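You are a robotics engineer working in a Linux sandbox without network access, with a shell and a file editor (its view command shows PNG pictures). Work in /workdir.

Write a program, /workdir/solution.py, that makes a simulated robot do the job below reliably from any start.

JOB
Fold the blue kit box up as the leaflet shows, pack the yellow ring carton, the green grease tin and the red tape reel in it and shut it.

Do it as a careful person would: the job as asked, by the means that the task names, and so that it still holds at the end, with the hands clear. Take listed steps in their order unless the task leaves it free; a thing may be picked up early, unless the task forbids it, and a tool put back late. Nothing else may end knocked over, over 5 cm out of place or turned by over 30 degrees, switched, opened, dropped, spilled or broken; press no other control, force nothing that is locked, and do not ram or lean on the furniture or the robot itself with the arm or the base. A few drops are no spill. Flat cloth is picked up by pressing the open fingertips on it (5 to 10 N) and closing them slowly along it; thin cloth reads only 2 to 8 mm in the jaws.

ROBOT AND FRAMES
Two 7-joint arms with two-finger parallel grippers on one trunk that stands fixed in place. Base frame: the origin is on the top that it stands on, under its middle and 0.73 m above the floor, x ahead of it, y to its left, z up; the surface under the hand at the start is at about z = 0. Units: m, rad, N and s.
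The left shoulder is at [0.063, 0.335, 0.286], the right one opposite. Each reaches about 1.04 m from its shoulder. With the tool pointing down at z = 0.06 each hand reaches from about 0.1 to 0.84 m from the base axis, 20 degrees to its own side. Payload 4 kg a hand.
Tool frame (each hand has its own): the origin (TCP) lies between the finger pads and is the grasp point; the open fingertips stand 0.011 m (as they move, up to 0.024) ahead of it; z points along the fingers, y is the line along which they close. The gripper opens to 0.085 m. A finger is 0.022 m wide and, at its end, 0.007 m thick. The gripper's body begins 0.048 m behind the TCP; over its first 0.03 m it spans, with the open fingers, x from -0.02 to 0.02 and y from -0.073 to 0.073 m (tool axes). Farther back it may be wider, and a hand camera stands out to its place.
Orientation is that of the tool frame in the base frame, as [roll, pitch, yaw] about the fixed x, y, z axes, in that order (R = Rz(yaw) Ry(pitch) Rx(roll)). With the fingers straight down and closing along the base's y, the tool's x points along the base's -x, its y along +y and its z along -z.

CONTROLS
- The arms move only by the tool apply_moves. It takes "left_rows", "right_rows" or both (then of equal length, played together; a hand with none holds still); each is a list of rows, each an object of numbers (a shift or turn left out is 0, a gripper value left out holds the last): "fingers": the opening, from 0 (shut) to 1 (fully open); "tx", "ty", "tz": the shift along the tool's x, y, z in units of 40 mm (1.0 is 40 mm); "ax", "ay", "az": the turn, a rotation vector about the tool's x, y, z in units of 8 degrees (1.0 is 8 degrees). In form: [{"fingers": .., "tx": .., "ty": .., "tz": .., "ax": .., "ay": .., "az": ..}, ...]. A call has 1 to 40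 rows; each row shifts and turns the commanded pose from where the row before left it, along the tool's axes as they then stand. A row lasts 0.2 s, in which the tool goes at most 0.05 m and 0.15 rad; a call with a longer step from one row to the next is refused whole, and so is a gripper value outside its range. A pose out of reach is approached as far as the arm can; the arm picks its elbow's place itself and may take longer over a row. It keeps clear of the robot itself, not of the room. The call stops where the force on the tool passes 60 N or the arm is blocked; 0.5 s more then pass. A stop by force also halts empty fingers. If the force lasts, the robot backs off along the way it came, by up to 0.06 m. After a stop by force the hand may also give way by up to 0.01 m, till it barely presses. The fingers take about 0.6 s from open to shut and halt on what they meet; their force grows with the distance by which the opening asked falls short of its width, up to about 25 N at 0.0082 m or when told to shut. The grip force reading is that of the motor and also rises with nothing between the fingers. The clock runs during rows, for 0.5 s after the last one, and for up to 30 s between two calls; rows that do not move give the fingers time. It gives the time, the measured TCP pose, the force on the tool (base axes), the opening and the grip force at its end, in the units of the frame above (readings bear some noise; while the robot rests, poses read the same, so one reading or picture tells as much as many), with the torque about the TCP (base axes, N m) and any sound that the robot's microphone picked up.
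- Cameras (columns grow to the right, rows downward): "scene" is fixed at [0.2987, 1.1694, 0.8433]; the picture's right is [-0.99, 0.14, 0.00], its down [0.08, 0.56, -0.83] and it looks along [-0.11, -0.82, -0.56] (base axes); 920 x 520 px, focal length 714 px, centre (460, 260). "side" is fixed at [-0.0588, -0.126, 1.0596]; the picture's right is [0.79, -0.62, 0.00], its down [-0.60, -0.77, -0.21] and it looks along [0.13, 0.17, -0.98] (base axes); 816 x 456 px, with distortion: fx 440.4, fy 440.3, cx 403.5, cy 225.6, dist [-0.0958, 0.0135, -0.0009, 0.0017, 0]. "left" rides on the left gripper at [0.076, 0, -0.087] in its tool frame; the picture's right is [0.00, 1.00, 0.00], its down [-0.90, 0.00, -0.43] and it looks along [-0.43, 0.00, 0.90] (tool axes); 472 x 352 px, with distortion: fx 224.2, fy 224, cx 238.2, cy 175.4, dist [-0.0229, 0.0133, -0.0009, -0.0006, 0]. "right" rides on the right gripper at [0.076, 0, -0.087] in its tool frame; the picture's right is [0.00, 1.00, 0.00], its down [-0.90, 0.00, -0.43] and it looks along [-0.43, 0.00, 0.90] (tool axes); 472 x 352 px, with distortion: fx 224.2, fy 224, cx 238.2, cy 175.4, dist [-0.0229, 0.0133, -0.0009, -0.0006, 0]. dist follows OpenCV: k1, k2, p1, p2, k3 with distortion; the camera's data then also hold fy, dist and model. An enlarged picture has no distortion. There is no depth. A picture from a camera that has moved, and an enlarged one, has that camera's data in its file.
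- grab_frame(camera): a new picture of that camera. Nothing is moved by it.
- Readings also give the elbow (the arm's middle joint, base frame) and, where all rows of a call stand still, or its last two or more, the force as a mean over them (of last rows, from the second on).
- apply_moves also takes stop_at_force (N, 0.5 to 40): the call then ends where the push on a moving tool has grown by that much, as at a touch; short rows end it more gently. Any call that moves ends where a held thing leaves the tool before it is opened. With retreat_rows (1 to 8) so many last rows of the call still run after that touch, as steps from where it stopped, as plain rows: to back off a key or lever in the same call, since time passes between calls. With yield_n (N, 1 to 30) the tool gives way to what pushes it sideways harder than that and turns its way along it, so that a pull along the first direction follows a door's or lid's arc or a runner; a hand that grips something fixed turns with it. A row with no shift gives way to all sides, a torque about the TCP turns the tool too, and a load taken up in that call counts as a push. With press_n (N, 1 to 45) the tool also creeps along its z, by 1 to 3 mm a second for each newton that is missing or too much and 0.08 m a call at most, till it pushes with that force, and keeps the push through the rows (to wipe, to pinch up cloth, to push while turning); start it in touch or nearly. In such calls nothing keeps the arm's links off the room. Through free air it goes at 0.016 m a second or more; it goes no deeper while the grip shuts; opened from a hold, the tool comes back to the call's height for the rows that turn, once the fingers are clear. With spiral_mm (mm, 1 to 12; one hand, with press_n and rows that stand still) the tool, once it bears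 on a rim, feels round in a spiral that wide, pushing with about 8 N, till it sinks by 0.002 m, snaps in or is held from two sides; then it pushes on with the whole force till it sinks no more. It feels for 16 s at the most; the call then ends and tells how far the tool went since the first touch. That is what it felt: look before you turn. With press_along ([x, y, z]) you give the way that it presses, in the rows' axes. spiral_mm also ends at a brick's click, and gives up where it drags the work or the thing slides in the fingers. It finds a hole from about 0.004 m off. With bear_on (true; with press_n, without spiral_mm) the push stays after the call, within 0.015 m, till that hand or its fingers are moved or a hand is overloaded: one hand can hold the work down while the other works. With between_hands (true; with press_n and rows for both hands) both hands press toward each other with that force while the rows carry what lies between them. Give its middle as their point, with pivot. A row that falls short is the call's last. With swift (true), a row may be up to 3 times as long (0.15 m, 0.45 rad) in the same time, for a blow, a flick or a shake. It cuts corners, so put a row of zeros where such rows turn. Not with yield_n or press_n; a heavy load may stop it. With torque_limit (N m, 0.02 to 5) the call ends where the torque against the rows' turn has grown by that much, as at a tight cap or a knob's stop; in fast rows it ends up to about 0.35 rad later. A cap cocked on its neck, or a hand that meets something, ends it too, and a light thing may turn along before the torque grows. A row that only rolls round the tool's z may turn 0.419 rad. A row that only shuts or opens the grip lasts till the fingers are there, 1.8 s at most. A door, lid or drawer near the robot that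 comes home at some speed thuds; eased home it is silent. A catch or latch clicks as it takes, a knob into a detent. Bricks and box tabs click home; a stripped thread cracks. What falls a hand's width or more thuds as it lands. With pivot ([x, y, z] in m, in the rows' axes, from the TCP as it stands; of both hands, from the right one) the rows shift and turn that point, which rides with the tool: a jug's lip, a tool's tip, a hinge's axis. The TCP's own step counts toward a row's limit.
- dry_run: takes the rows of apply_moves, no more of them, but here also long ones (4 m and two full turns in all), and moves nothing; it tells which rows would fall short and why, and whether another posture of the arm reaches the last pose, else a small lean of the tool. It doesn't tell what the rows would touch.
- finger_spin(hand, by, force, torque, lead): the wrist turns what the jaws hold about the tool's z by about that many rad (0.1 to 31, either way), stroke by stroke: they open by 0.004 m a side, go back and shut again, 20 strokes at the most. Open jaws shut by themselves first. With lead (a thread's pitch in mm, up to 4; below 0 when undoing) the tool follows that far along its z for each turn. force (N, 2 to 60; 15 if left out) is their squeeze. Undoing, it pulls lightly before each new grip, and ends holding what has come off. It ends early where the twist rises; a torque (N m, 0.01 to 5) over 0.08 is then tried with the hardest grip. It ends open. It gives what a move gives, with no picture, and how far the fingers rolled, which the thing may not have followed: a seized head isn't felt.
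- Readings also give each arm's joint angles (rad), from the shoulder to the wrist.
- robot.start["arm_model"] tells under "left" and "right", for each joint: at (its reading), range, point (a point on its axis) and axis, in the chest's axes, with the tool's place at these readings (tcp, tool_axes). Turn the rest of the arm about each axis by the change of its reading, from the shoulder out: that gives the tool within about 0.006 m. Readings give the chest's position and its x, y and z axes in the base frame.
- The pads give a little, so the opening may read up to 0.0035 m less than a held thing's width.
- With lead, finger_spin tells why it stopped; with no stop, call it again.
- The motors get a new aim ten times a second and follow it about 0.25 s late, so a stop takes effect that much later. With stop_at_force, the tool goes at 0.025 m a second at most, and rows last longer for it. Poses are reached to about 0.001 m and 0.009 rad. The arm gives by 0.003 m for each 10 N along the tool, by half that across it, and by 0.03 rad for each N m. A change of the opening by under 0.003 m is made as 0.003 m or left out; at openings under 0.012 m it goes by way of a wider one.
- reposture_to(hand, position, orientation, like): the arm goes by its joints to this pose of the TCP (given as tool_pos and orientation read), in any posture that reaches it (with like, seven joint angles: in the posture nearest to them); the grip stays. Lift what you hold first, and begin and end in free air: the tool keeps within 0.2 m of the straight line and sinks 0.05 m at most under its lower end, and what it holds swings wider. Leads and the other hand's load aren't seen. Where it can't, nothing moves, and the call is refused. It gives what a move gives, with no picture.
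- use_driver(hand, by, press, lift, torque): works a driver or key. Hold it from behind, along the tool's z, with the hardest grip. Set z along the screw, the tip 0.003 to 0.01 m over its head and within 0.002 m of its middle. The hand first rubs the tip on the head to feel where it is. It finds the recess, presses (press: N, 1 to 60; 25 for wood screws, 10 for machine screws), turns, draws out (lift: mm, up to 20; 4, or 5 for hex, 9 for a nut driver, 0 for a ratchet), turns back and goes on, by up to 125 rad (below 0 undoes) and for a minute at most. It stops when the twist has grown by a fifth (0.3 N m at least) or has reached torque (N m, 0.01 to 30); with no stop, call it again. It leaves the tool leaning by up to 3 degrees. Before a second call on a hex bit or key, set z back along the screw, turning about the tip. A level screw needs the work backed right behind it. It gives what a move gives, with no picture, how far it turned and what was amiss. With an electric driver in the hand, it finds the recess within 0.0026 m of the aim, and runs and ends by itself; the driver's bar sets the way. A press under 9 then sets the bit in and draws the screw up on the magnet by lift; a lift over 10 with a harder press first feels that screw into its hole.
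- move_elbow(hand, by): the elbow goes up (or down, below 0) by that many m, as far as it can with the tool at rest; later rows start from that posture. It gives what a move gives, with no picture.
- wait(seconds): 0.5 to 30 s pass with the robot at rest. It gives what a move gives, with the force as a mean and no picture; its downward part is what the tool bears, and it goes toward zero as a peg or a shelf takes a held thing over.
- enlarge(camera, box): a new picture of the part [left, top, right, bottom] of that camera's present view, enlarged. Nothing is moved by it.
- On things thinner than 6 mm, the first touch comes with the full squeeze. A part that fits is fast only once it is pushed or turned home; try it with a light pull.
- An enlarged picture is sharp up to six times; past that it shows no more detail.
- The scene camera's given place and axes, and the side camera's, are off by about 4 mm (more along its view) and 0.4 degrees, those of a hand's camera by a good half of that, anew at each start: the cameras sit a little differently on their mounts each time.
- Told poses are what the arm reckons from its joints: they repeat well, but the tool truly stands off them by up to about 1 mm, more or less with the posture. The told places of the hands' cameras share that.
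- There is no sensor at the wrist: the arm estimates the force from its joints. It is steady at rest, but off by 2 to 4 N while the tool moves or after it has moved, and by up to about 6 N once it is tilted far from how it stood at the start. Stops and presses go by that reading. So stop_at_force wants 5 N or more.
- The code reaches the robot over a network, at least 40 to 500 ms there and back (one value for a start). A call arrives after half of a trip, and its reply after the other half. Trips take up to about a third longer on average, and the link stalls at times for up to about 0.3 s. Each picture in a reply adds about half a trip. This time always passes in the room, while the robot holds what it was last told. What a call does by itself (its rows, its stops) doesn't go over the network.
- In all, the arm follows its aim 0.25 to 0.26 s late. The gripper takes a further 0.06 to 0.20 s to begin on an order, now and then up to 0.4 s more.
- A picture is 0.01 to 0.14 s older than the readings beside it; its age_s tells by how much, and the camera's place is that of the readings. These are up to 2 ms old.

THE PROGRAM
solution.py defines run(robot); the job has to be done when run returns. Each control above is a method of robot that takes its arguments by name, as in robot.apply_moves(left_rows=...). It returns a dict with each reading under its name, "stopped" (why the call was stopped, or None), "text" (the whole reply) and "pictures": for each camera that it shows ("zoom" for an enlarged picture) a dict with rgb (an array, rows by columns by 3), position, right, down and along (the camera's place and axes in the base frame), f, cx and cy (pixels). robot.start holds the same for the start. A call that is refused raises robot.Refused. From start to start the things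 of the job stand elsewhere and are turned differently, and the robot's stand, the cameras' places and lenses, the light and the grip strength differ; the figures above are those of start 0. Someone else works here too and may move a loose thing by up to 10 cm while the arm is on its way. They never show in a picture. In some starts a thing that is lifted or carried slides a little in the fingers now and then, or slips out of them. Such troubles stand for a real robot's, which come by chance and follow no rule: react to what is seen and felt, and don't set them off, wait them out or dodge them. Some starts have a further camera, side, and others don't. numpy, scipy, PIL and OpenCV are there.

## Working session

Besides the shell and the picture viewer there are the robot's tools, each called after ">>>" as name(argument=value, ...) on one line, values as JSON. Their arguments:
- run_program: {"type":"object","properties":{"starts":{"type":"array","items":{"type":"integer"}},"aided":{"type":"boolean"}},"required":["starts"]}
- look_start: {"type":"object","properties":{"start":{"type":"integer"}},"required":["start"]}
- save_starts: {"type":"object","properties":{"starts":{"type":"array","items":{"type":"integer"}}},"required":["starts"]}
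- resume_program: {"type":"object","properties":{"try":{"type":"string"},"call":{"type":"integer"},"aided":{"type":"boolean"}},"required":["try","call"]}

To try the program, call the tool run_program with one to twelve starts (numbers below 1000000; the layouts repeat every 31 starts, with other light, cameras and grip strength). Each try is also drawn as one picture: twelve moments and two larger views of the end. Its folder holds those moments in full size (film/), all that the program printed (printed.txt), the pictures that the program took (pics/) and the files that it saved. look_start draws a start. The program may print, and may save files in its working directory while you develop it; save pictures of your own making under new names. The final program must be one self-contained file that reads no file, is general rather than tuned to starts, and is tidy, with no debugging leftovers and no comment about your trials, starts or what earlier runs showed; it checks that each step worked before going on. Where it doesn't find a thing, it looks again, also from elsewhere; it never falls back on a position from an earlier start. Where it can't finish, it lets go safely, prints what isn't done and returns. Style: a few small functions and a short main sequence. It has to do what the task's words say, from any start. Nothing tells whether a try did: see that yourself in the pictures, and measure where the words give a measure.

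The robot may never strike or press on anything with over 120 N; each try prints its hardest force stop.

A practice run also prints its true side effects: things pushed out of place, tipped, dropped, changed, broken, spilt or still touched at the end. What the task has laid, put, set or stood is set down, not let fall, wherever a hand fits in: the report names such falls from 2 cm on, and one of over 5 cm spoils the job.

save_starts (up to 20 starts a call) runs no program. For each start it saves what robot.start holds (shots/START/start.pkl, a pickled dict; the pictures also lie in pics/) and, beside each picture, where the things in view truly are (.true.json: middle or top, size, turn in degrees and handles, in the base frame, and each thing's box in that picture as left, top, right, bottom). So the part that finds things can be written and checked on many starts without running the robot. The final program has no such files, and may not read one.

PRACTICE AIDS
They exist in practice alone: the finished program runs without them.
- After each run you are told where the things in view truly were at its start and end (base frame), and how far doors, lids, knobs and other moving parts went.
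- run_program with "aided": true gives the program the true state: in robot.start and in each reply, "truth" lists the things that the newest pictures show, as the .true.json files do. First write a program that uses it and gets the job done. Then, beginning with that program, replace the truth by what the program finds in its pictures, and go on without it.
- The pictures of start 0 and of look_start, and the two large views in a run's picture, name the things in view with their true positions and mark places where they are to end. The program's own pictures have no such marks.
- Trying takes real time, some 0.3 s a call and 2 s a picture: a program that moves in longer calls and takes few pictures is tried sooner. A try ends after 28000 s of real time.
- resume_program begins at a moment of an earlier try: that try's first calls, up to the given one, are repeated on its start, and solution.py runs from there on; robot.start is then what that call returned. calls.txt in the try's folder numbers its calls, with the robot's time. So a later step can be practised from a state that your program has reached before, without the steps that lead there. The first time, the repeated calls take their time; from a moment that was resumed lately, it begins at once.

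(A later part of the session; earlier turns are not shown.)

```bash
cd /workdir && cat src/a_geom.py src/c_motion.py
```

```text
"""Fold the blue kit box, pack the carton, the tin and the reel in it and shut it.

Lengths are in mm and angles in degrees, except where the robot is spoken to.
Poses are 4 x 4 matrices, and most functions take whole arrays of them.
"""
import re
from collections import Counter, namedtuple
from contextlib import suppress
from functools import cached_property, partial
from types import SimpleNamespace

import cv2
import numpy as np
from scipy import ndimage
from scipy.optimize import least_squares
from scipy.spatial.transform import Rotation

X, Y, Z = range(3)
LEFT, RIGHT = 1, -1
HANDS = {LEFT: "left", RIGHT: "right"}
RNG = np.random.default_rng(0)


class Trouble(Exception):
    """A step did not go as planned."""


# ---------------------------------------------------------------- geometry

def sin(angle):
    return np.sin(np.radians(angle))


def cos(angle):
    return np.cos(np.radians(angle))


def bearing(x, y):
    return np.degrees(np.arctan2(y, x))


def wrap(angle):
    return (angle + 180) % 360 - 180


def length(vectors):
    return np.sqrt(np.einsum("...i,...i", vectors, vectors))


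def shift(x=0.0, y=0.0, z=0.0):
    pose = np.tile(np.eye(4), np.broadcast(x, y, z).shape + (1, 1))
    pose[..., 0, 3], pose[..., 1, 3], pose[..., 2, 3] = x, y, z
    return pose


def turn(axis, angle):
    i, j = (axis + 1) % 3, (axis + 2) % 3
    pose = np.tile(np.eye(4), np.shape(angle) + (1, 1))
    pose[..., i, i] = pose[..., j, j] = cos(angle)
    pose[..., j, i], pose[..., i, j] = sin(angle), -sin(angle)
    return pose


def place(x, y, yaw):
    return shift(x, y) @ turn(Z, yaw)


def spot_of(pose):
    """The x, y and yaw of a pose."""
    return pose[0, 3], pose[1, 3], bearing(pose[0, 0], pose[1, 0])


def inverse(pose):
    return np.linalg.inv(pose)


def apply(pose, points):
    return points @ pose[..., :3, :3].swapaxes(-1, -2) + pose[..., None, :3, 3]


def aim(yaw, lean_x=0.0, lean_y=0.0):
    """Fingers down and hand camera toward yaw, the wrist leaning toward +x and +y."""
    return turn(X, -lean_y) @ turn(Y, lean_x) @ turn(Z, yaw) @ turn(X, 180)


def search(cost, ranges, islands=16, rounds=18, size=24, guess=None, enough=-np.inf):
    """Minimise cost by cross-entropy searches run side by side, dropping the poor ones.

    ranges maps each name to (low, high) or to a list of choices. cost is given all
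    candidates at once, as columns under those names. Returns the best and its cost.
    """
    names = list(ranges)
    chosen = np.array([isinstance(ranges[name], list) for name in names])
    low, high = np.array([(min(ranges[name]), max(ranges[name])) for name in names], float).T
    mean = RNG.uniform(low, high, (islands, len(names)))
    for i, name in enumerate(names):
        if chosen[i]:
            mean[:, i] = RNG.permutation(np.resize(RNG.permutation(ranges[name]), islands))
        if guess and name in guess:
            mean[:max(1, islands // 4), i] = guess[name]
    spread = np.tile(np.where(chosen, 0, (high - low) / 4), (islands, 1))
    best = mean
    for step in range(rounds):
        trials = mean[:, None] + spread[:, None] * RNG.normal(size=(len(mean), size, len(names)))
        trials = np.clip(trials, low, high)
        trials[:, 0], trials[:, 1] = best, mean
        columns = trials.reshape(-1, len(names)).T[..., None]
        costs = cost(SimpleNamespace(**dict(zip(names, columns)))).reshape(-1, size)
        elite = np.take_along_axis(trials, costs.argsort(1)[:, :size // 5, None], 1)
        spread = 0.55 * spread + 0.5 * np.sqrt(((elite - mean[:, None]) ** 2).mean(1))
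        keep = costs.min(1).argsort()[:max(2, len(mean) // 2) if step % 4 == 3 else None]
        best, mean, spread = elite[keep, 0], elite[keep].mean(1), spread[keep]
        if costs.min() <= enough:
            break
    return SimpleNamespace(**dict(zip(names, best[0]))), costs.min()


def one(choice):
    """A result of search in the form in which its cost takes candidates."""
    return SimpleNamespace(**{name: np.full((1, 1), value) for name, value in vars(choice).items()})


# ---------------------------------------------------------------- the arms

UPPER_ARM, FOREARM, WRIST_TO_TOOL = 421, 314, 310
OPEN, PAD_HALF_WIDTH, PAD_THICKNESS = 85, 11, 7
HAND_CAMERA = shift(76, 0, -87) @ turn(Y, -25.5) @ turn(Z, 90)
FINGER_BALLS = 8
PALM_BALLS = [(0, 0, -95, 40), (80, 0, -92, 21), (50, 0, -108, 16), (-46, 0, -100, 26),
              (0, 0, -140, 46), (55, 20, -160, 28), (55, -20, -160, 28), (0, 0, -195, 46)]
HAND_BALLS = FINGER_BALLS + 2 + len(PALM_BALLS)
BERTH = np.r_[np.zeros(HAND_BALLS + 2), 0, 0, 5, 10, 15, 22, 32].astype(np.float32)


def tip(width):
    """How far the fingertips stand ahead of the tool's origin at this opening."""
    return np.sqrt(57.5 ** 2 - (37 - (OPEN - width) / 2) ** 2) - 33


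def shoulder(side):
    return shift(60, 330 * side, 286)


def joints(tool, side):
    """Joints 1, 2 and 4 to 7 that put the tool there with the elbow straight up."""
    wrist = tool[..., :3, 3] - WRIST_TO_TOOL * tool[..., :3, 2] - shoulder(side)[..., :3, 3]
    span = np.clip(length(wrist), 150, UPPER_ARM + FOREARM - 1)
    bend = np.arccos((span ** 2 - UPPER_ARM ** 2 - FOREARM ** 2) / (2 * UPPER_ARM * FOREARM))
    azimuth = bearing(wrist[..., 0], wrist[..., 1])
    stoop = (bearing(wrist[..., 2], length(wrist[..., :2]))
             - bearing(UPPER_ARM + FOREARM * np.cos(bend), FOREARM * np.sin(bend)))
    hand = turn(Y, -stoop - np.degrees(bend)) @ turn(Z, -azimuth) @ tool
    return np.stack([azimuth, stoop, np.degrees(bend), bearing(hand[..., 0, 2], hand[..., 1, 2]),
                     bearing(hand[..., 2, 2], length(hand[..., :2, 2])),
                     bearing(hand[..., 2, 0], -hand[..., 2, 1])], -1)


def tool_pose(angles, side):
    azimuth, stoop, bend, twist, nod, roll = np.moveaxis(angles, -1, 0)
    return (shoulder(side) @ turn(Z, azimuth) @ turn(Y, stoop) @ shift(z=UPPER_ARM)
            @ turn(Y, bend) @ shift(z=FOREARM) @ turn(Z, twist) @ turn(Y, nod)
            @ turn(Z, roll + 180) @ shift(z=WRIST_TO_TOOL))


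def elbow_place(angles, side):
    azimuth, stoop = angles[..., 0], angles[..., 1]
    way = np.stack([sin(stoop) * cos(azimuth), sin(stoop) * sin(azimuth), cos(stoop)], -1)
    return shoulder(side)[..., :3, 3] + UPPER_ARM * way


def joint_slack(tool, side, angles):
    """How far, about in mm, the arm is from its limits, from leaning back and from a straight wrist."""
    span = length(tool[..., :3, 3] - WRIST_TO_TOOL * tool[..., :3, 2] - shoulder(side)[..., :3, 3])
    azimuth, stoop, _, twist, nod, roll = np.moveaxis(angles, -1, 0)
    return np.min([span - 265, 710 - span, 160 - abs(azimuth), 5 * stoop + 20, 2 * (110 - nod), 155 - abs(roll),
                   150 * (sin(nod) * (cos(twist) + 0.5 * abs(sin(twist))) - 0.2)], 0)


def hand_balls(width):
    """Balls (x, y, z, radius) that cover a hand, in its tool frame; fingers first."""
    end, face = tip(width), width / 2
    finger = [(-6.5, face + 3.5, end - 4.5, 5), (6.5, face + 3.5, end - 4.5, 5),
              (0, face + 4, end - 21, 11), (0, face + 14, end - 46, 18)]
    knuckle = (0, 43 + 0.07 * width, -64 - 0.2 * width, 24)
    return np.array([(x, y * half, z, radius) for x, y, z, radius in finger + [knuckle]
                     for half in (1, -1)] + PALM_BALLS)


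def arm_balls(tool, width, side, angles):
    """Middles and radii of balls that cover hand and arm, for a row of poses and openings."""
    hand = np.array([hand_balls(w) for w in np.broadcast_to(width, tool.shape[-3])])
    top, elbow = shoulder(side)[..., :3, 3], elbow_place(angles, side)
    wrist = tool[..., :3, 3] - WRIST_TO_TOOL * tool[..., :3, 2]
    limbs = ([wrist + 55 * tool[..., :3, 2]] + [wrist + s * (elbow - wrist) for s in (0, .25, .5, .75)]
             + [elbow + s * (top - elbow) for s in (0, .2, .4, .58)])
    middles = np.concatenate([apply(tool, hand[..., :3]), np.stack(limbs, -2)], -2)
    radii = np.r_[hand[0, :, 3], 52, 66, 54, 56, 64, 80, 66, 60, 56]
    return middles.astype(np.float32), radii.astype(np.float32)


def gap_between(first, second):
    """The least gap between the balls of two arms, less the berth that the robot gives its limbs."""
    (a, a_radii), (b, b_radii) = first, second
    squares = (a * a).sum(-1)[..., None] + (b * b).sum(-1)[..., None, :] - 2 * a @ b.swapaxes(-1, -2)
    return (np.sqrt(np.maximum(squares, 0)) - ((a_radii + BERTH)[:, None] + b_radii + BERTH)).min((-1, -2))


# ---------------------------------------------------------------- the box and what goes in it

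CARD, WALL_HEIGHT, ITEM_HEIGHT = 3, 42, 18
Panel = namedtuple("Panel", "parent hinge outline")
Block = namedtuple("Block", "into half rounding")


def blank():
    """The flat blank: x across it, y toward the lid. A hinge is (x, y, outward direction)."""
    def mirrored(half):
        return half + [(-x, y) for x, y in half[::-1]]

    panels = {
        "base": Panel(None, None, mirrored([(81.5, -81.6), (81.5, 81.7)])),
        "front wall": Panel("base", (0, -81.6, -90), mirrored([(83, -120.6), (83, -81.6)])),
        "wall top": Panel("front wall", (0, -120.6, -90), mirrored([(79, -127.5), (79, -120.6)])),
        "inner wall": Panel("wall top", (0, -127.5, -90), mirrored([(76, -163.5), (79, -127.5)])),
        "back wall": Panel("base", (0, 81.7, 90), mirrored([(83, 81.7), (83, 120.5)])),
        "lid": Panel("back wall", (0, 120.5, 90), mirrored([(77, 120.5), (77, 273.6)])),
        "lid flap": Panel("lid", (0, 273.6, 90), mirrored([(72, 273.6), (60, 304)]))}
    for name, s in (("left", -1), ("right", 1)):
        side = name + " side"
        for part, parent, (x, y, outward), outline in (
                (" side", "base", (81.5, 0, 90 - 90 * s),
                 [(81.5, -78.3), (120.5, -78.3), (120.5, 78.3), (81.5, 78.3)]),
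                (" front ear", side, (102, -78.3, -90),
                 [(84.5, -127.5), (108, -127.5), (119, -108), (119, -78.3), (84.5, -78.3)]),
                (" back ear", side, (102, 78.3, 90),
                 [(84.5, 78.3), (119, 78.3), (119, 105), (108, 124), (84.5, 124)]),
                (" lid wing", "lid", (77, 208, 90 - 90 * s),
                 [(77, 127), (83, 128), (89, 131.5), (97, 140.5), (103, 150.5), (107.5, 162),
                  (107.5, 255), (77, 266)])):
            panels[name + part] = Panel(parent, (s * x, y, outward),
                                        [(s * u, v) for u, v in outline[::s]])
    return panels


PANELS = blank()
HINGES = list(PANELS)[1:]
SIDES = ["left side", "right side"]
EARS = [name for name in HINGES if name.endswith("ear")]
WINGS = [name for name in HINGES if name.endswith("wing")]
ROLLED = ["front wall", "wall top", "inner wall"]
LID = ["back wall", "lid", "lid flap"]
BOUNDS = {name: np.c_[(np.min(panel.outline, 0), np.max(panel.outline, 0)), (0, CARD)]
          for name, panel in PANELS.items()}
INSIDE = np.array([(-68, -61), (68, 64.5)])
Item = namedtuple("Item", "colour length width round")
ITEMS = {"ring carton": Item("yellow", 70, 42, False), "grease tin": Item("green", 50, 50, True),
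         "tape reel": Item("red", 54, 54, True)}


def carried_by(names):
    """These panels and all that hang on them."""
    children = [name for name in HINGES if PANELS[name].parent in names]
    return [*names, *carried_by(children)] if children else list(names)


def folded(angles):
    """For each panel, the move from the flat blank to its place at these hinge angles."""
    poses = {"base": shift()}
    for name in HINGES:
        hinge = shift(z=CARD / 2) @ place(*PANELS[name].hinge)
        poses[name] = poses[PANELS[name].parent] @ hinge @ turn(Y, -angles[name]) @ inverse(hinge)
    return poses


def border(outline, step):
    """Points along a closed outline, and the outline's direction at each."""
    points, ways = [], []
    for a, b in zip(np.array(outline, float), np.roll(outline, -1, 0)):
        count = int(np.ceil(length(b - a) / step))
        points += [a + (b - a) * (i + 0.5) / count for i in range(count)]
        ways += [(b - a) / length(b - a)] * count
    return np.array(points), np.array(ways)


def lifted(points, z):
    return np.c_[points, np.full(len(points), z)]


def box_points(angles, step, panels=PANELS):
    """Points along the edges of the panels, in the box's frame."""
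    return np.vstack([apply(pose, lifted(np.vstack([border(PANELS[name].outline, step)[0],
                                                    PANELS[name].outline]), CARD / 2))
                      for name, pose in folded(angles).items() if name in panels])


def standing(angles, but=()):
    """The panels that stand off the table, as blocks in the box's frame."""
    return [Block(shift(*-BOUNDS[name].mean(0)) @ inverse(pose), np.ptp(BOUNDS[name], axis=0) / 2, 0)
            for name, pose in folded(angles).items() if name not in but
            and apply(pose, lifted(PANELS[name].outline, 0))[:, 2].max() > 8]


def item_block(name, pose):
    item = ITEMS[name]
    rounding = item.round * item.width / 2
    return Block(inverse(pose @ shift(z=ITEM_HEIGHT / 2)),
                 np.array([item.length / 2 - rounding, item.width / 2 - rounding, ITEM_HEIGHT / 2]), rounding)


def gap_to_blocks(middles, radii, blocks):
    """The least gap between each set of balls and the blocks."""
    points = middles.reshape(-1, 3).T.astype(np.float32)
    gap = np.full(points.shape[1], 999, np.float32)
    for into, half, rounding in blocks:
        into = into.astype(np.float32)
        x, y, z = abs(into[:3, :3] @ points + into[:3, 3:]) - half[:, None].astype(np.float32)
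        flat = np.hypot(np.maximum(x, 0), np.maximum(y, 0)) + np.minimum(np.maximum(x, y), 0) - rounding
        gap = np.minimum(gap, np.where(z > 0, np.hypot(np.maximum(flat, 0), z), flat))
    return (gap.reshape(middles.shape[:-1]) - radii).min(-1)


def item_rim(name, z=0.0):
    item = ITEMS[name]
    if item.round:
        ways = np.arange(0, 360, 15)
        return lifted(np.c_[cos(ways), sin(ways)] * item.width / 2, z)
    corners = np.array([(1, 1), (-1, 1), (-1, -1), (1, -1)]) * (item.length, item.width) / 2
    return lifted(np.r_[corners, border(corners, 20)[0]], z)


# ---------------------------------------------------------------- moving the arms

FAST, ROW_TIME = 45, 0.2
Step = namedtuple("Step", "poses widths speed")


def blend(a, b, share):
    """The pose that lies this share of the way from a to b."""
    pose = shift(*(a[:3, 3] + share * (b[:3, 3] - a[:3, 3])))
    twist = Rotation.from_matrix(a[:3, :3].T @ b[:3, :3]).as_rotvec()
    pose[:3, :3] = a[:3, :3] @ Rotation.from_rotvec(share * twist).as_matrix()
    return pose


def apart(a, b):
    """Distance and angle between two poses."""
    return length(a[:3, 3] - b[:3, 3]), np.degrees(Rotation.from_matrix(a[:3, :3].T @ b[:3, :3]).magnitude())


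class Arms:
    """The robot's two arms, with the poses and openings that they were last told."""

    def __init__(self, robot):
        self.robot, self.readings, self.clicks = robot, robot.start, 0
< truncated lines 355-568 >
...i[:HAND_BALLS]
        in_box = apply(inverse(p.frame), hand[0])
        slack += [spare.min(-1) for spare in room_slack(world, tool, side, angles, (middles, radii))]
        slack += [200 - np.ptp(angles[..., 5], axis=-1),
                  2 * np.min([gap_to_blocks(in_box[:, i], hand[1], track.blocks[k])
                              for i, k in enumerate(own)], 0) - 2]
        for name in loose:
            gap = gap_to_blocks(*hand, [item_block(name, world.item_pose(name))]).min(-1)
            loose[name] = np.minimum(loose[name], gap - 6)
        now = np.where(side > 0, *(joints(world.arms.pose[s], s) for s in HANDS))
        way = way + abs(angles[:, 0] - now).max(-1)
        balls.append((middles[:, back], radii))
    if len(balls) == 2:
        slack.append(gap_between(*balls).min(-1) - 4)
    if job.card is not None:
        card = apply(p.frame[:, 0], job.card)
        slack.append(world.room.gap(card).min(-1) - 6 + 0 * way)
        for name in loose:
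            loose[name] = np.minimum(loose[name], gap_to_blocks(card, 0, [item_block(name, world.item_pose(name))]) - 3)
    return slack, loose, way


NEAR_BY = {"dx": (-300, 300), "dy": (-350, 350), "dyaw": (-70, 70), "bow_x": (-80, 80), "bow_y": (-80, 80)}
ANYWHERE = {"dx": (-450, 450), "dy": (-800, 800), "dyaw": (-180, 180)}
WINDING = {"bow_x": (-250, 250), "bow_y": (-250, 250), "bow_yaw": (-90, 90)}


def box_way(world, p, shares):
    """Frames of the box on its way from where it is to the place in p."""
    return place(*(start + shares * getattr(p, "d" + name) + 4 * shares * (1 - shares) * getattr(p, "bow_" + name, 0)
                   for name, start in zip(("x", "y", "yaw"), world.box)))


def way_slack(world, p):
    """What the box leaves to spare on its way, if p tells one: in general, and round each loose item."""
    outline, stations = box_points(world.angles, 60), 19 if hasattr(p, "bow_yaw") else 7 if hasattr(p, "bow_x") else 2
    points = apply(box_way(world, p, np.linspace(0, 1, stations)), outline)
    slack = []
    for gap in (world.room.floor_gap(points).min(-1) - 5,
                world.room.gap(points[..., outline[:, 2] > 8, :]).min(-1, initial=99) - 10):
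        slack += [gap[:, -1], (gap - np.minimum(gap[:, :1] - 20, 0)).min(-1) + 5]
    loose = {}
    for name in set(world.items) - set(world.packed):
        gap = gap_to_blocks(points * (1, 1, 0), 0, [item_block(name, world.item_pose(name))]) - 20
        loose[name] = (gap[:, 1:] - np.clip(gap[:, :1], -20, 0)).min(-1) + 3
    return slack, loose


def unease(slack, loose):
    """The cost of having so little to spare."""
    slack = np.array(slack)
    return ((4 * np.maximum(-slack, 0) + 0.3 * np.maximum(COMFORT - slack, 0)).sum(0)
            + sum(20 * (gap < 0) + 0.3 * np.clip(10 - gap, 0, 60) for gap in loose.values()))


def way_length(p):
    bow = np.hypot(getattr(p, "bow_x", 0), getattr(p, "bow_y", 0)) + abs(getattr(p, "bow_yaw", 0))
    return np.ravel(0.01 * np.hypot(p.dx, p.dy) + 0.03 * (abs(p.dyaw) + bow))


def judge(world, job, p, moments=slice(None)):
    """Cost and least slack of each candidate, and the slack round each loose item."""
    moving = hasattr(p, "dx")
    p.frame = box_way(world, p, 1.0) if moving else world.frame[None, None]
    slack, loose, way = job_slack(world, job, p, moments)
    cost = np.ravel(job.taste(p)) + 0.012 * way
    if moving:
        more, swept = way_slack(world, p)
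        slack += more
        loose = {name: np.minimum(gap, loose.get(name, 999)) for name, gap in swept.items()}
        cost = cost + way_length(p)
    return cost + unease(slack, loose), np.min(slack, 0), loose


def winding_way(world, target):
    """The best way for the box to a far place, turning either way round."""
    dx, dy, dyaw = (value.item() for value in (target.dx, target.dy, target.dyaw))
    ranges = {"dx": [dx], "dy": [dy], "dyaw": [dyaw, dyaw - 360 * np.sign(dyaw)], **WINDING}
    return one(search(lambda p: unease(*way_slack(world, p)) + way_length(p), ranges, islands=32)[0])


def plan(world, job, places=None, effort=1):
    """The best way to do a job, where the box is or at one of these places; None if there is none.

    The search looks at a few moments only, and takes in more where its result fails at them."""
    ranges = {"side": [LEFT, RIGHT], **job.ranges, **(places or {})}
    typical = one(SimpleNamespace(**{name: max(values) for name, values in ranges.items()}))
    typical.frame = world.frame
    (moments, count), guess = key_moments(job.legs(typical)), None
    for _ in range(4):
        best, cost = search(lambda p: judge(world, job, p, moments)[0], ranges,
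                            islands=16 * effort, rounds=18 + 6 * effort, guess=guess)
        choice, guess = one(best), vars(best)
        if judge(world, job, choice)[0] < cost + 4 or cost > 60:
            break
        moments.append(max(range(count), key=lambda moment: judge(world, job, choice, [*moments, moment])[0]))
    if places is ANYWHERE:
        vars(choice).update(vars(winding_way(world, choice)))
    (choice.cost,), (choice.slack,), loose = judge(world, job, choice)
    choice.in_the_way = [name for name, gap in loose.items() if gap < 0]
    return choice if choice.slack > -2 else None


def route(world, goals, widths):
    """Steps that take the hands to their goals clear of everything; None if none are found."""
    arms = world.arms
    ends = {side: (joints(arms.pose[side], side), joints(goals.get(side, arms.pose[side]), side))
            for side in HANDS}
    blocks = [Block(block.into @ inverse(world.frame), *block[1:]) for block in standing(world.angles)]
    blocks += [item_block(name, world.item_pose(name)) for name in world.items if name != world.held]
    blocks.append(Block(shift(), np.array([2000, 2000, CARD]), 0))
    reach = {"pace": (-1, 1), **{f"{name} {bow} {joint}": (-size, size) for name in HANDS.values()
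                                 for bow in (1, 2) for joint, size in enumerate((50, 40, 40, 30, 40, 60))}}

    def way(p, side, shares):
        start, end = ends[side]
        bows = [np.stack([getattr(p, f"{HANDS[side]} {bow} {j}") for j in range(6)], -1) for bow in (1, 2)]
        s, paced = shares[:, None], (shares + side * p.pace * shares * (1 - shares))[..., None]
        return start + paced * (end - start) + 6.75 * s * (1 - s) * ((1 - s) * bows[0] + s * bows[1])

    def shortfall(p, shares):
        slack, balls = [], []
        for side in HANDS:
            angles = way(p, side, shares)
            tool = tool_pose(angles, side)
            balls.append(arm_balls(tool, max(arms.width[side], widths.get(side, 0)), side, angles))
            load = 22 * (bool(world.held) and side == world.worker) * (np.arange(HAND_BALLS) < 4)
            in_joints, in_room, at_elbow, above_table = room_slack(world, tool, side, angles, balls[-1])
            slack += [in_joints + 20, in_room, at_elbow + 8, above_table]
            slack.append(gap_to_blocks(balls[-1][0][..., :HAND_BALLS, :], balls[-1][1][:HAND_BALLS] + load, blocks))
        slack = np.array(slack + [gap_between(*balls)])
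        wanted = np.minimum(slack[..., :1] + 100 * shares, slack[..., -1:] + 100 * (1 - shares))
        least = np.minimum(np.minimum(slack[..., :1], slack[..., -1:]) - 3, 8)
        return np.maximum(np.minimum(wanted, 22) - slack, 0).max(-1).sum(0), (least - slack).max((0, 2))

    def cost(p):
        uneasy, short = shortfall(p, np.linspace(0, 1, 17))
        if world.held:
            heights = tool_pose(way(p, world.worker, np.linspace(0, 1, 9)), world.worker)[..., 2, 3]
            uneasy += 0.4 * np.maximum(heights - 120, 0).mean(-1)
        return uneasy + 5 * np.maximum(short, 0) + 0.03 * sum(abs(v[:, 0]) for v in vars(p).values())

    straight = dict.fromkeys(reach, 0.0)
    choice = one(SimpleNamespace(**straight))
    for effort in (4, 8, 16, None):
        if cost(choice)[0] < 3 or effort != 4 and shortfall(choice, np.linspace(0, 1, 60))[1][0] <= 1:
            break
        if not effort:
            return None
        choice = one(search(cost, reach, effort, rounds=14 + effort, size=32, guess=straight)[0])
    fine = np.linspace(0, 1, 121)
    poses = {side: tool_pose(way(choice, side, fine)[0], side) for side in HANDS}
    rows = np.cumsum([0] + [1e-6 + max(np.max(np.divide(apart(*poses[side][i:i + 2]), (FAST - 4, 7.2)))
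                                       for side in HANDS) for i in range(len(fine) - 1)])
    shares = np.interp(np.linspace(0, rows[-1], int(rows[-1]) + 2)[1:], rows, fine)
    poses = {side: tool_pose(way(choice, side, shares)[0], side) for side in HANDS}
    return [Step({side: poses[side][i] for side in HANDS}, widths, FAST) for i in range(len(shares))]


def travel(world, goals, widths):
    """Go to the goals, if need be after standing back. A hand that holds an item keeps its grip."""
    world.arms.fell_short(4)
    goals = {**world.arms.pose, **goals}
    widths = {side: width for side, width in widths.items() if not (world.held and side == world.worker)}
    for _ in range(4):
        steps = route(world, goals, widths)
        if steps:
            return world.arms.cruise(steps, bool(world.held))
        stand_back(world)
    raise Trouble("no free way for the arms")


def stand_back(world):
    """Take the hands to places where they are high and well apart."""
    job = view_job(world, lambda tools: sum(0.1 * tool[:, 2, 3] + 0.05 * np.minimum(side * tool[:, 1, 3], 330)
                                            - 20 * tool[:, 2, 2] for side, tool in tools.items()))
    choice = plan(world, job)
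    steps = choice and route(world, starts(world, job, choice)[0], {})
    world.arms.cruise(steps or [], bool(world.held))


def free_hand(p, role):
    """A hand anywhere above the table, by the values of FREE_HAND."""
    x, y, z, yaw, lean, sway = (getattr(p, f"{name}{role}") for name in FREE_HAND)
    return inverse(p.frame) @ shift(x, y, z) @ turn(Z, yaw) @ aim(0, lean, sway)


FREE_HAND = {"x": (-100, 750), "y": (-750, 750), "z": (90, 380), "yaw": (-200, 200),
             "lean": (-45, 30), "sway": (-25, 25)}


def free_ranges(*roles):
    return {f"{name}{role}": span for role in roles for name, span in FREE_HAND.items()}


def in_view(tool, points, reach):
    """How well, from 0 to 1, the hand's camera sees each point above its fingers."""
    x, y, z = np.moveaxis(apply(inverse(tool @ HAND_CAMERA), points), -1, 0)
    outside = np.max([abs(x) - 0.9 * z, y - 0.2 * z, -y - 0.68 * z, length(np.stack([x, y, z], -1)) - reach], 0)
    return 1 / (1 + np.maximum(outside, 0) / 40)


def view_job(world, worth):
    """Both hands go where their cameras see most; worth rates their poses in the room. A held item stays low."""
    def taste(p):
        tools = {side: (p.frame @ free_hand(p, side))[:, 0] for side in HANDS}
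        return 0.2 * bool(world.held) * tools[world.worker][:, Z, 3] - worth(tools)

    blocks = [Block(into, half + 25, 0) for into, half, _ in standing(world.angles)]
    return Job("look round", {"side": [LEFT], **free_ranges(WORKER, HELPER)},
               lambda p: [Leg(role, blocks, free_hand(p, role), OPEN, FAST) for role in (WORKER, HELPER)], taste)


def starts(world, job, choice):
    """The poses and openings with which the hands begin a job."""
    hands = {int(choice.side[0, 0]) * role: track for role, track in tracks(job.legs(choice)).items()}
    return ({side: world.frame @ track.poses[0, 0] for side, track in hands.items()},
            {side: track.widths[0] for side, track in hands.items()})


def look_from(world, worth):
    job = view_job(world, worth)
    choice = plan(world, job)
    if choice:
        with suppress(Trouble):
            travel(world, *starts(world, job, choice))
    return world.pictures()


def find_blank(world, seen):
    """Find the flat blank, and by it how the hand cameras really sit. Tells whether that is sure."""
    guess = rough_place(seen, np.r_[TABLE_MIDDLE, world.box[3:]], 550, 200)
    flipped = spot_of(place(*guess[:3]) @ shift(y=138) @ turn(Z, 180))
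    close = [picture for picture in seen if picture.camera in HANDS.values()]
    fit = max((fit_box(close, rough_place(seen, np.r_[spot, guess[3:]], 50, 15))
               for spot in (guess[:3], flipped, world.box[:3])), key=lambda fit: fit.share)
    world.box[:3] = fit.values[:3] if fit.share > 0.3 else guess[:3]
    if len(close) < 8:
        return False
    values, mounts = fit_borders(close, world.box, np.r_[20, 20, 5, np.full(len(HINGES), 0.01)], list(HANDS.values()))
    _, found = agreement(close, values)
    sure = found.sum() > max(0.7 * len(found), 300)
    if sure:
        world.box, world.mounts = values, {**world.mounts, **mounts}
    return sure


def survey_worth(world, tools, earlier, hints, blank_reach):
    """The worth of the hands' poses for seeing unknown table, these hints and the blank from new sides."""
    def best_view(points, reach):
        return np.max([in_view(tool, points, reach) for tool in tools.values()], 0)

    cells = world.room.unknown(world.frame[:3, 3], 600 if blank_reach else 1000)
    views = sum(in_view(tool, cells, 750) == 1 for poses in earlier for tool in poses.values())
    value = (best_view(cells, 750) * 0.5 ** (1 + 2 * views)).sum(-1) + 25 * best_view(hints, 330).sum(-1)
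    outline = apply(world.frame, box_points(world.angles, 90))
    for side, tool in tools.items():
        value += 40 * bool(blank_reach) * in_view(tool, outline, blank_reach).mean(-1)
        value -= 12 * sum(tool[:, :2, 0] @ poses[side][:2, 0] for poses in earlier)
    return value + 0.1 * np.minimum(tools[LEFT][:, 1, 3] - tools[RIGHT][:, 1, 3], 300)


def survey(world):
    """Look round until the table is mapped and the blank and the items are found."""
    seen = fresh = [world.picture(camera, world.robot.start) for camera in world.mounts]
    world.arms.get_ready()
    doubts, earlier, sure = dict.fromkeys(ITEMS, np.inf), [], False
    for count in range(12):
        for name in ITEMS:
            for sighting in sightings(fresh, name)[:1]:
                if sighting.doubt < doubts[name]:
                    world.items[name], doubts[name] = sighting[:3], sighting.doubt
        sure = sure or find_blank(world, seen[-16:])
        world.room = Room(seen, world.frame, world.items.values())
        if sure and max(doubts.values()) < 8:
            break
        hints = np.reshape([(*world.items[name][:2], 0) for name in world.items if doubts[name] > 8], (-1, 3))
        fresh = look_from(world, partial(survey_worth, world, earlier=earlier, hints=hints,
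                                         blank_reach=0 if sure else 450 - 40 * (count % 3)))
        fresh += world.pictures(world.fixed_cameras)
        seen, earlier = seen + fresh, earlier + [dict(world.arms.pose)]
    missing = ["kit box"] * (not sure) + [name for name in ITEMS if name not in world.items]
    if missing:
        raise Trouble("could not find the " + ", the ".join(missing))
```

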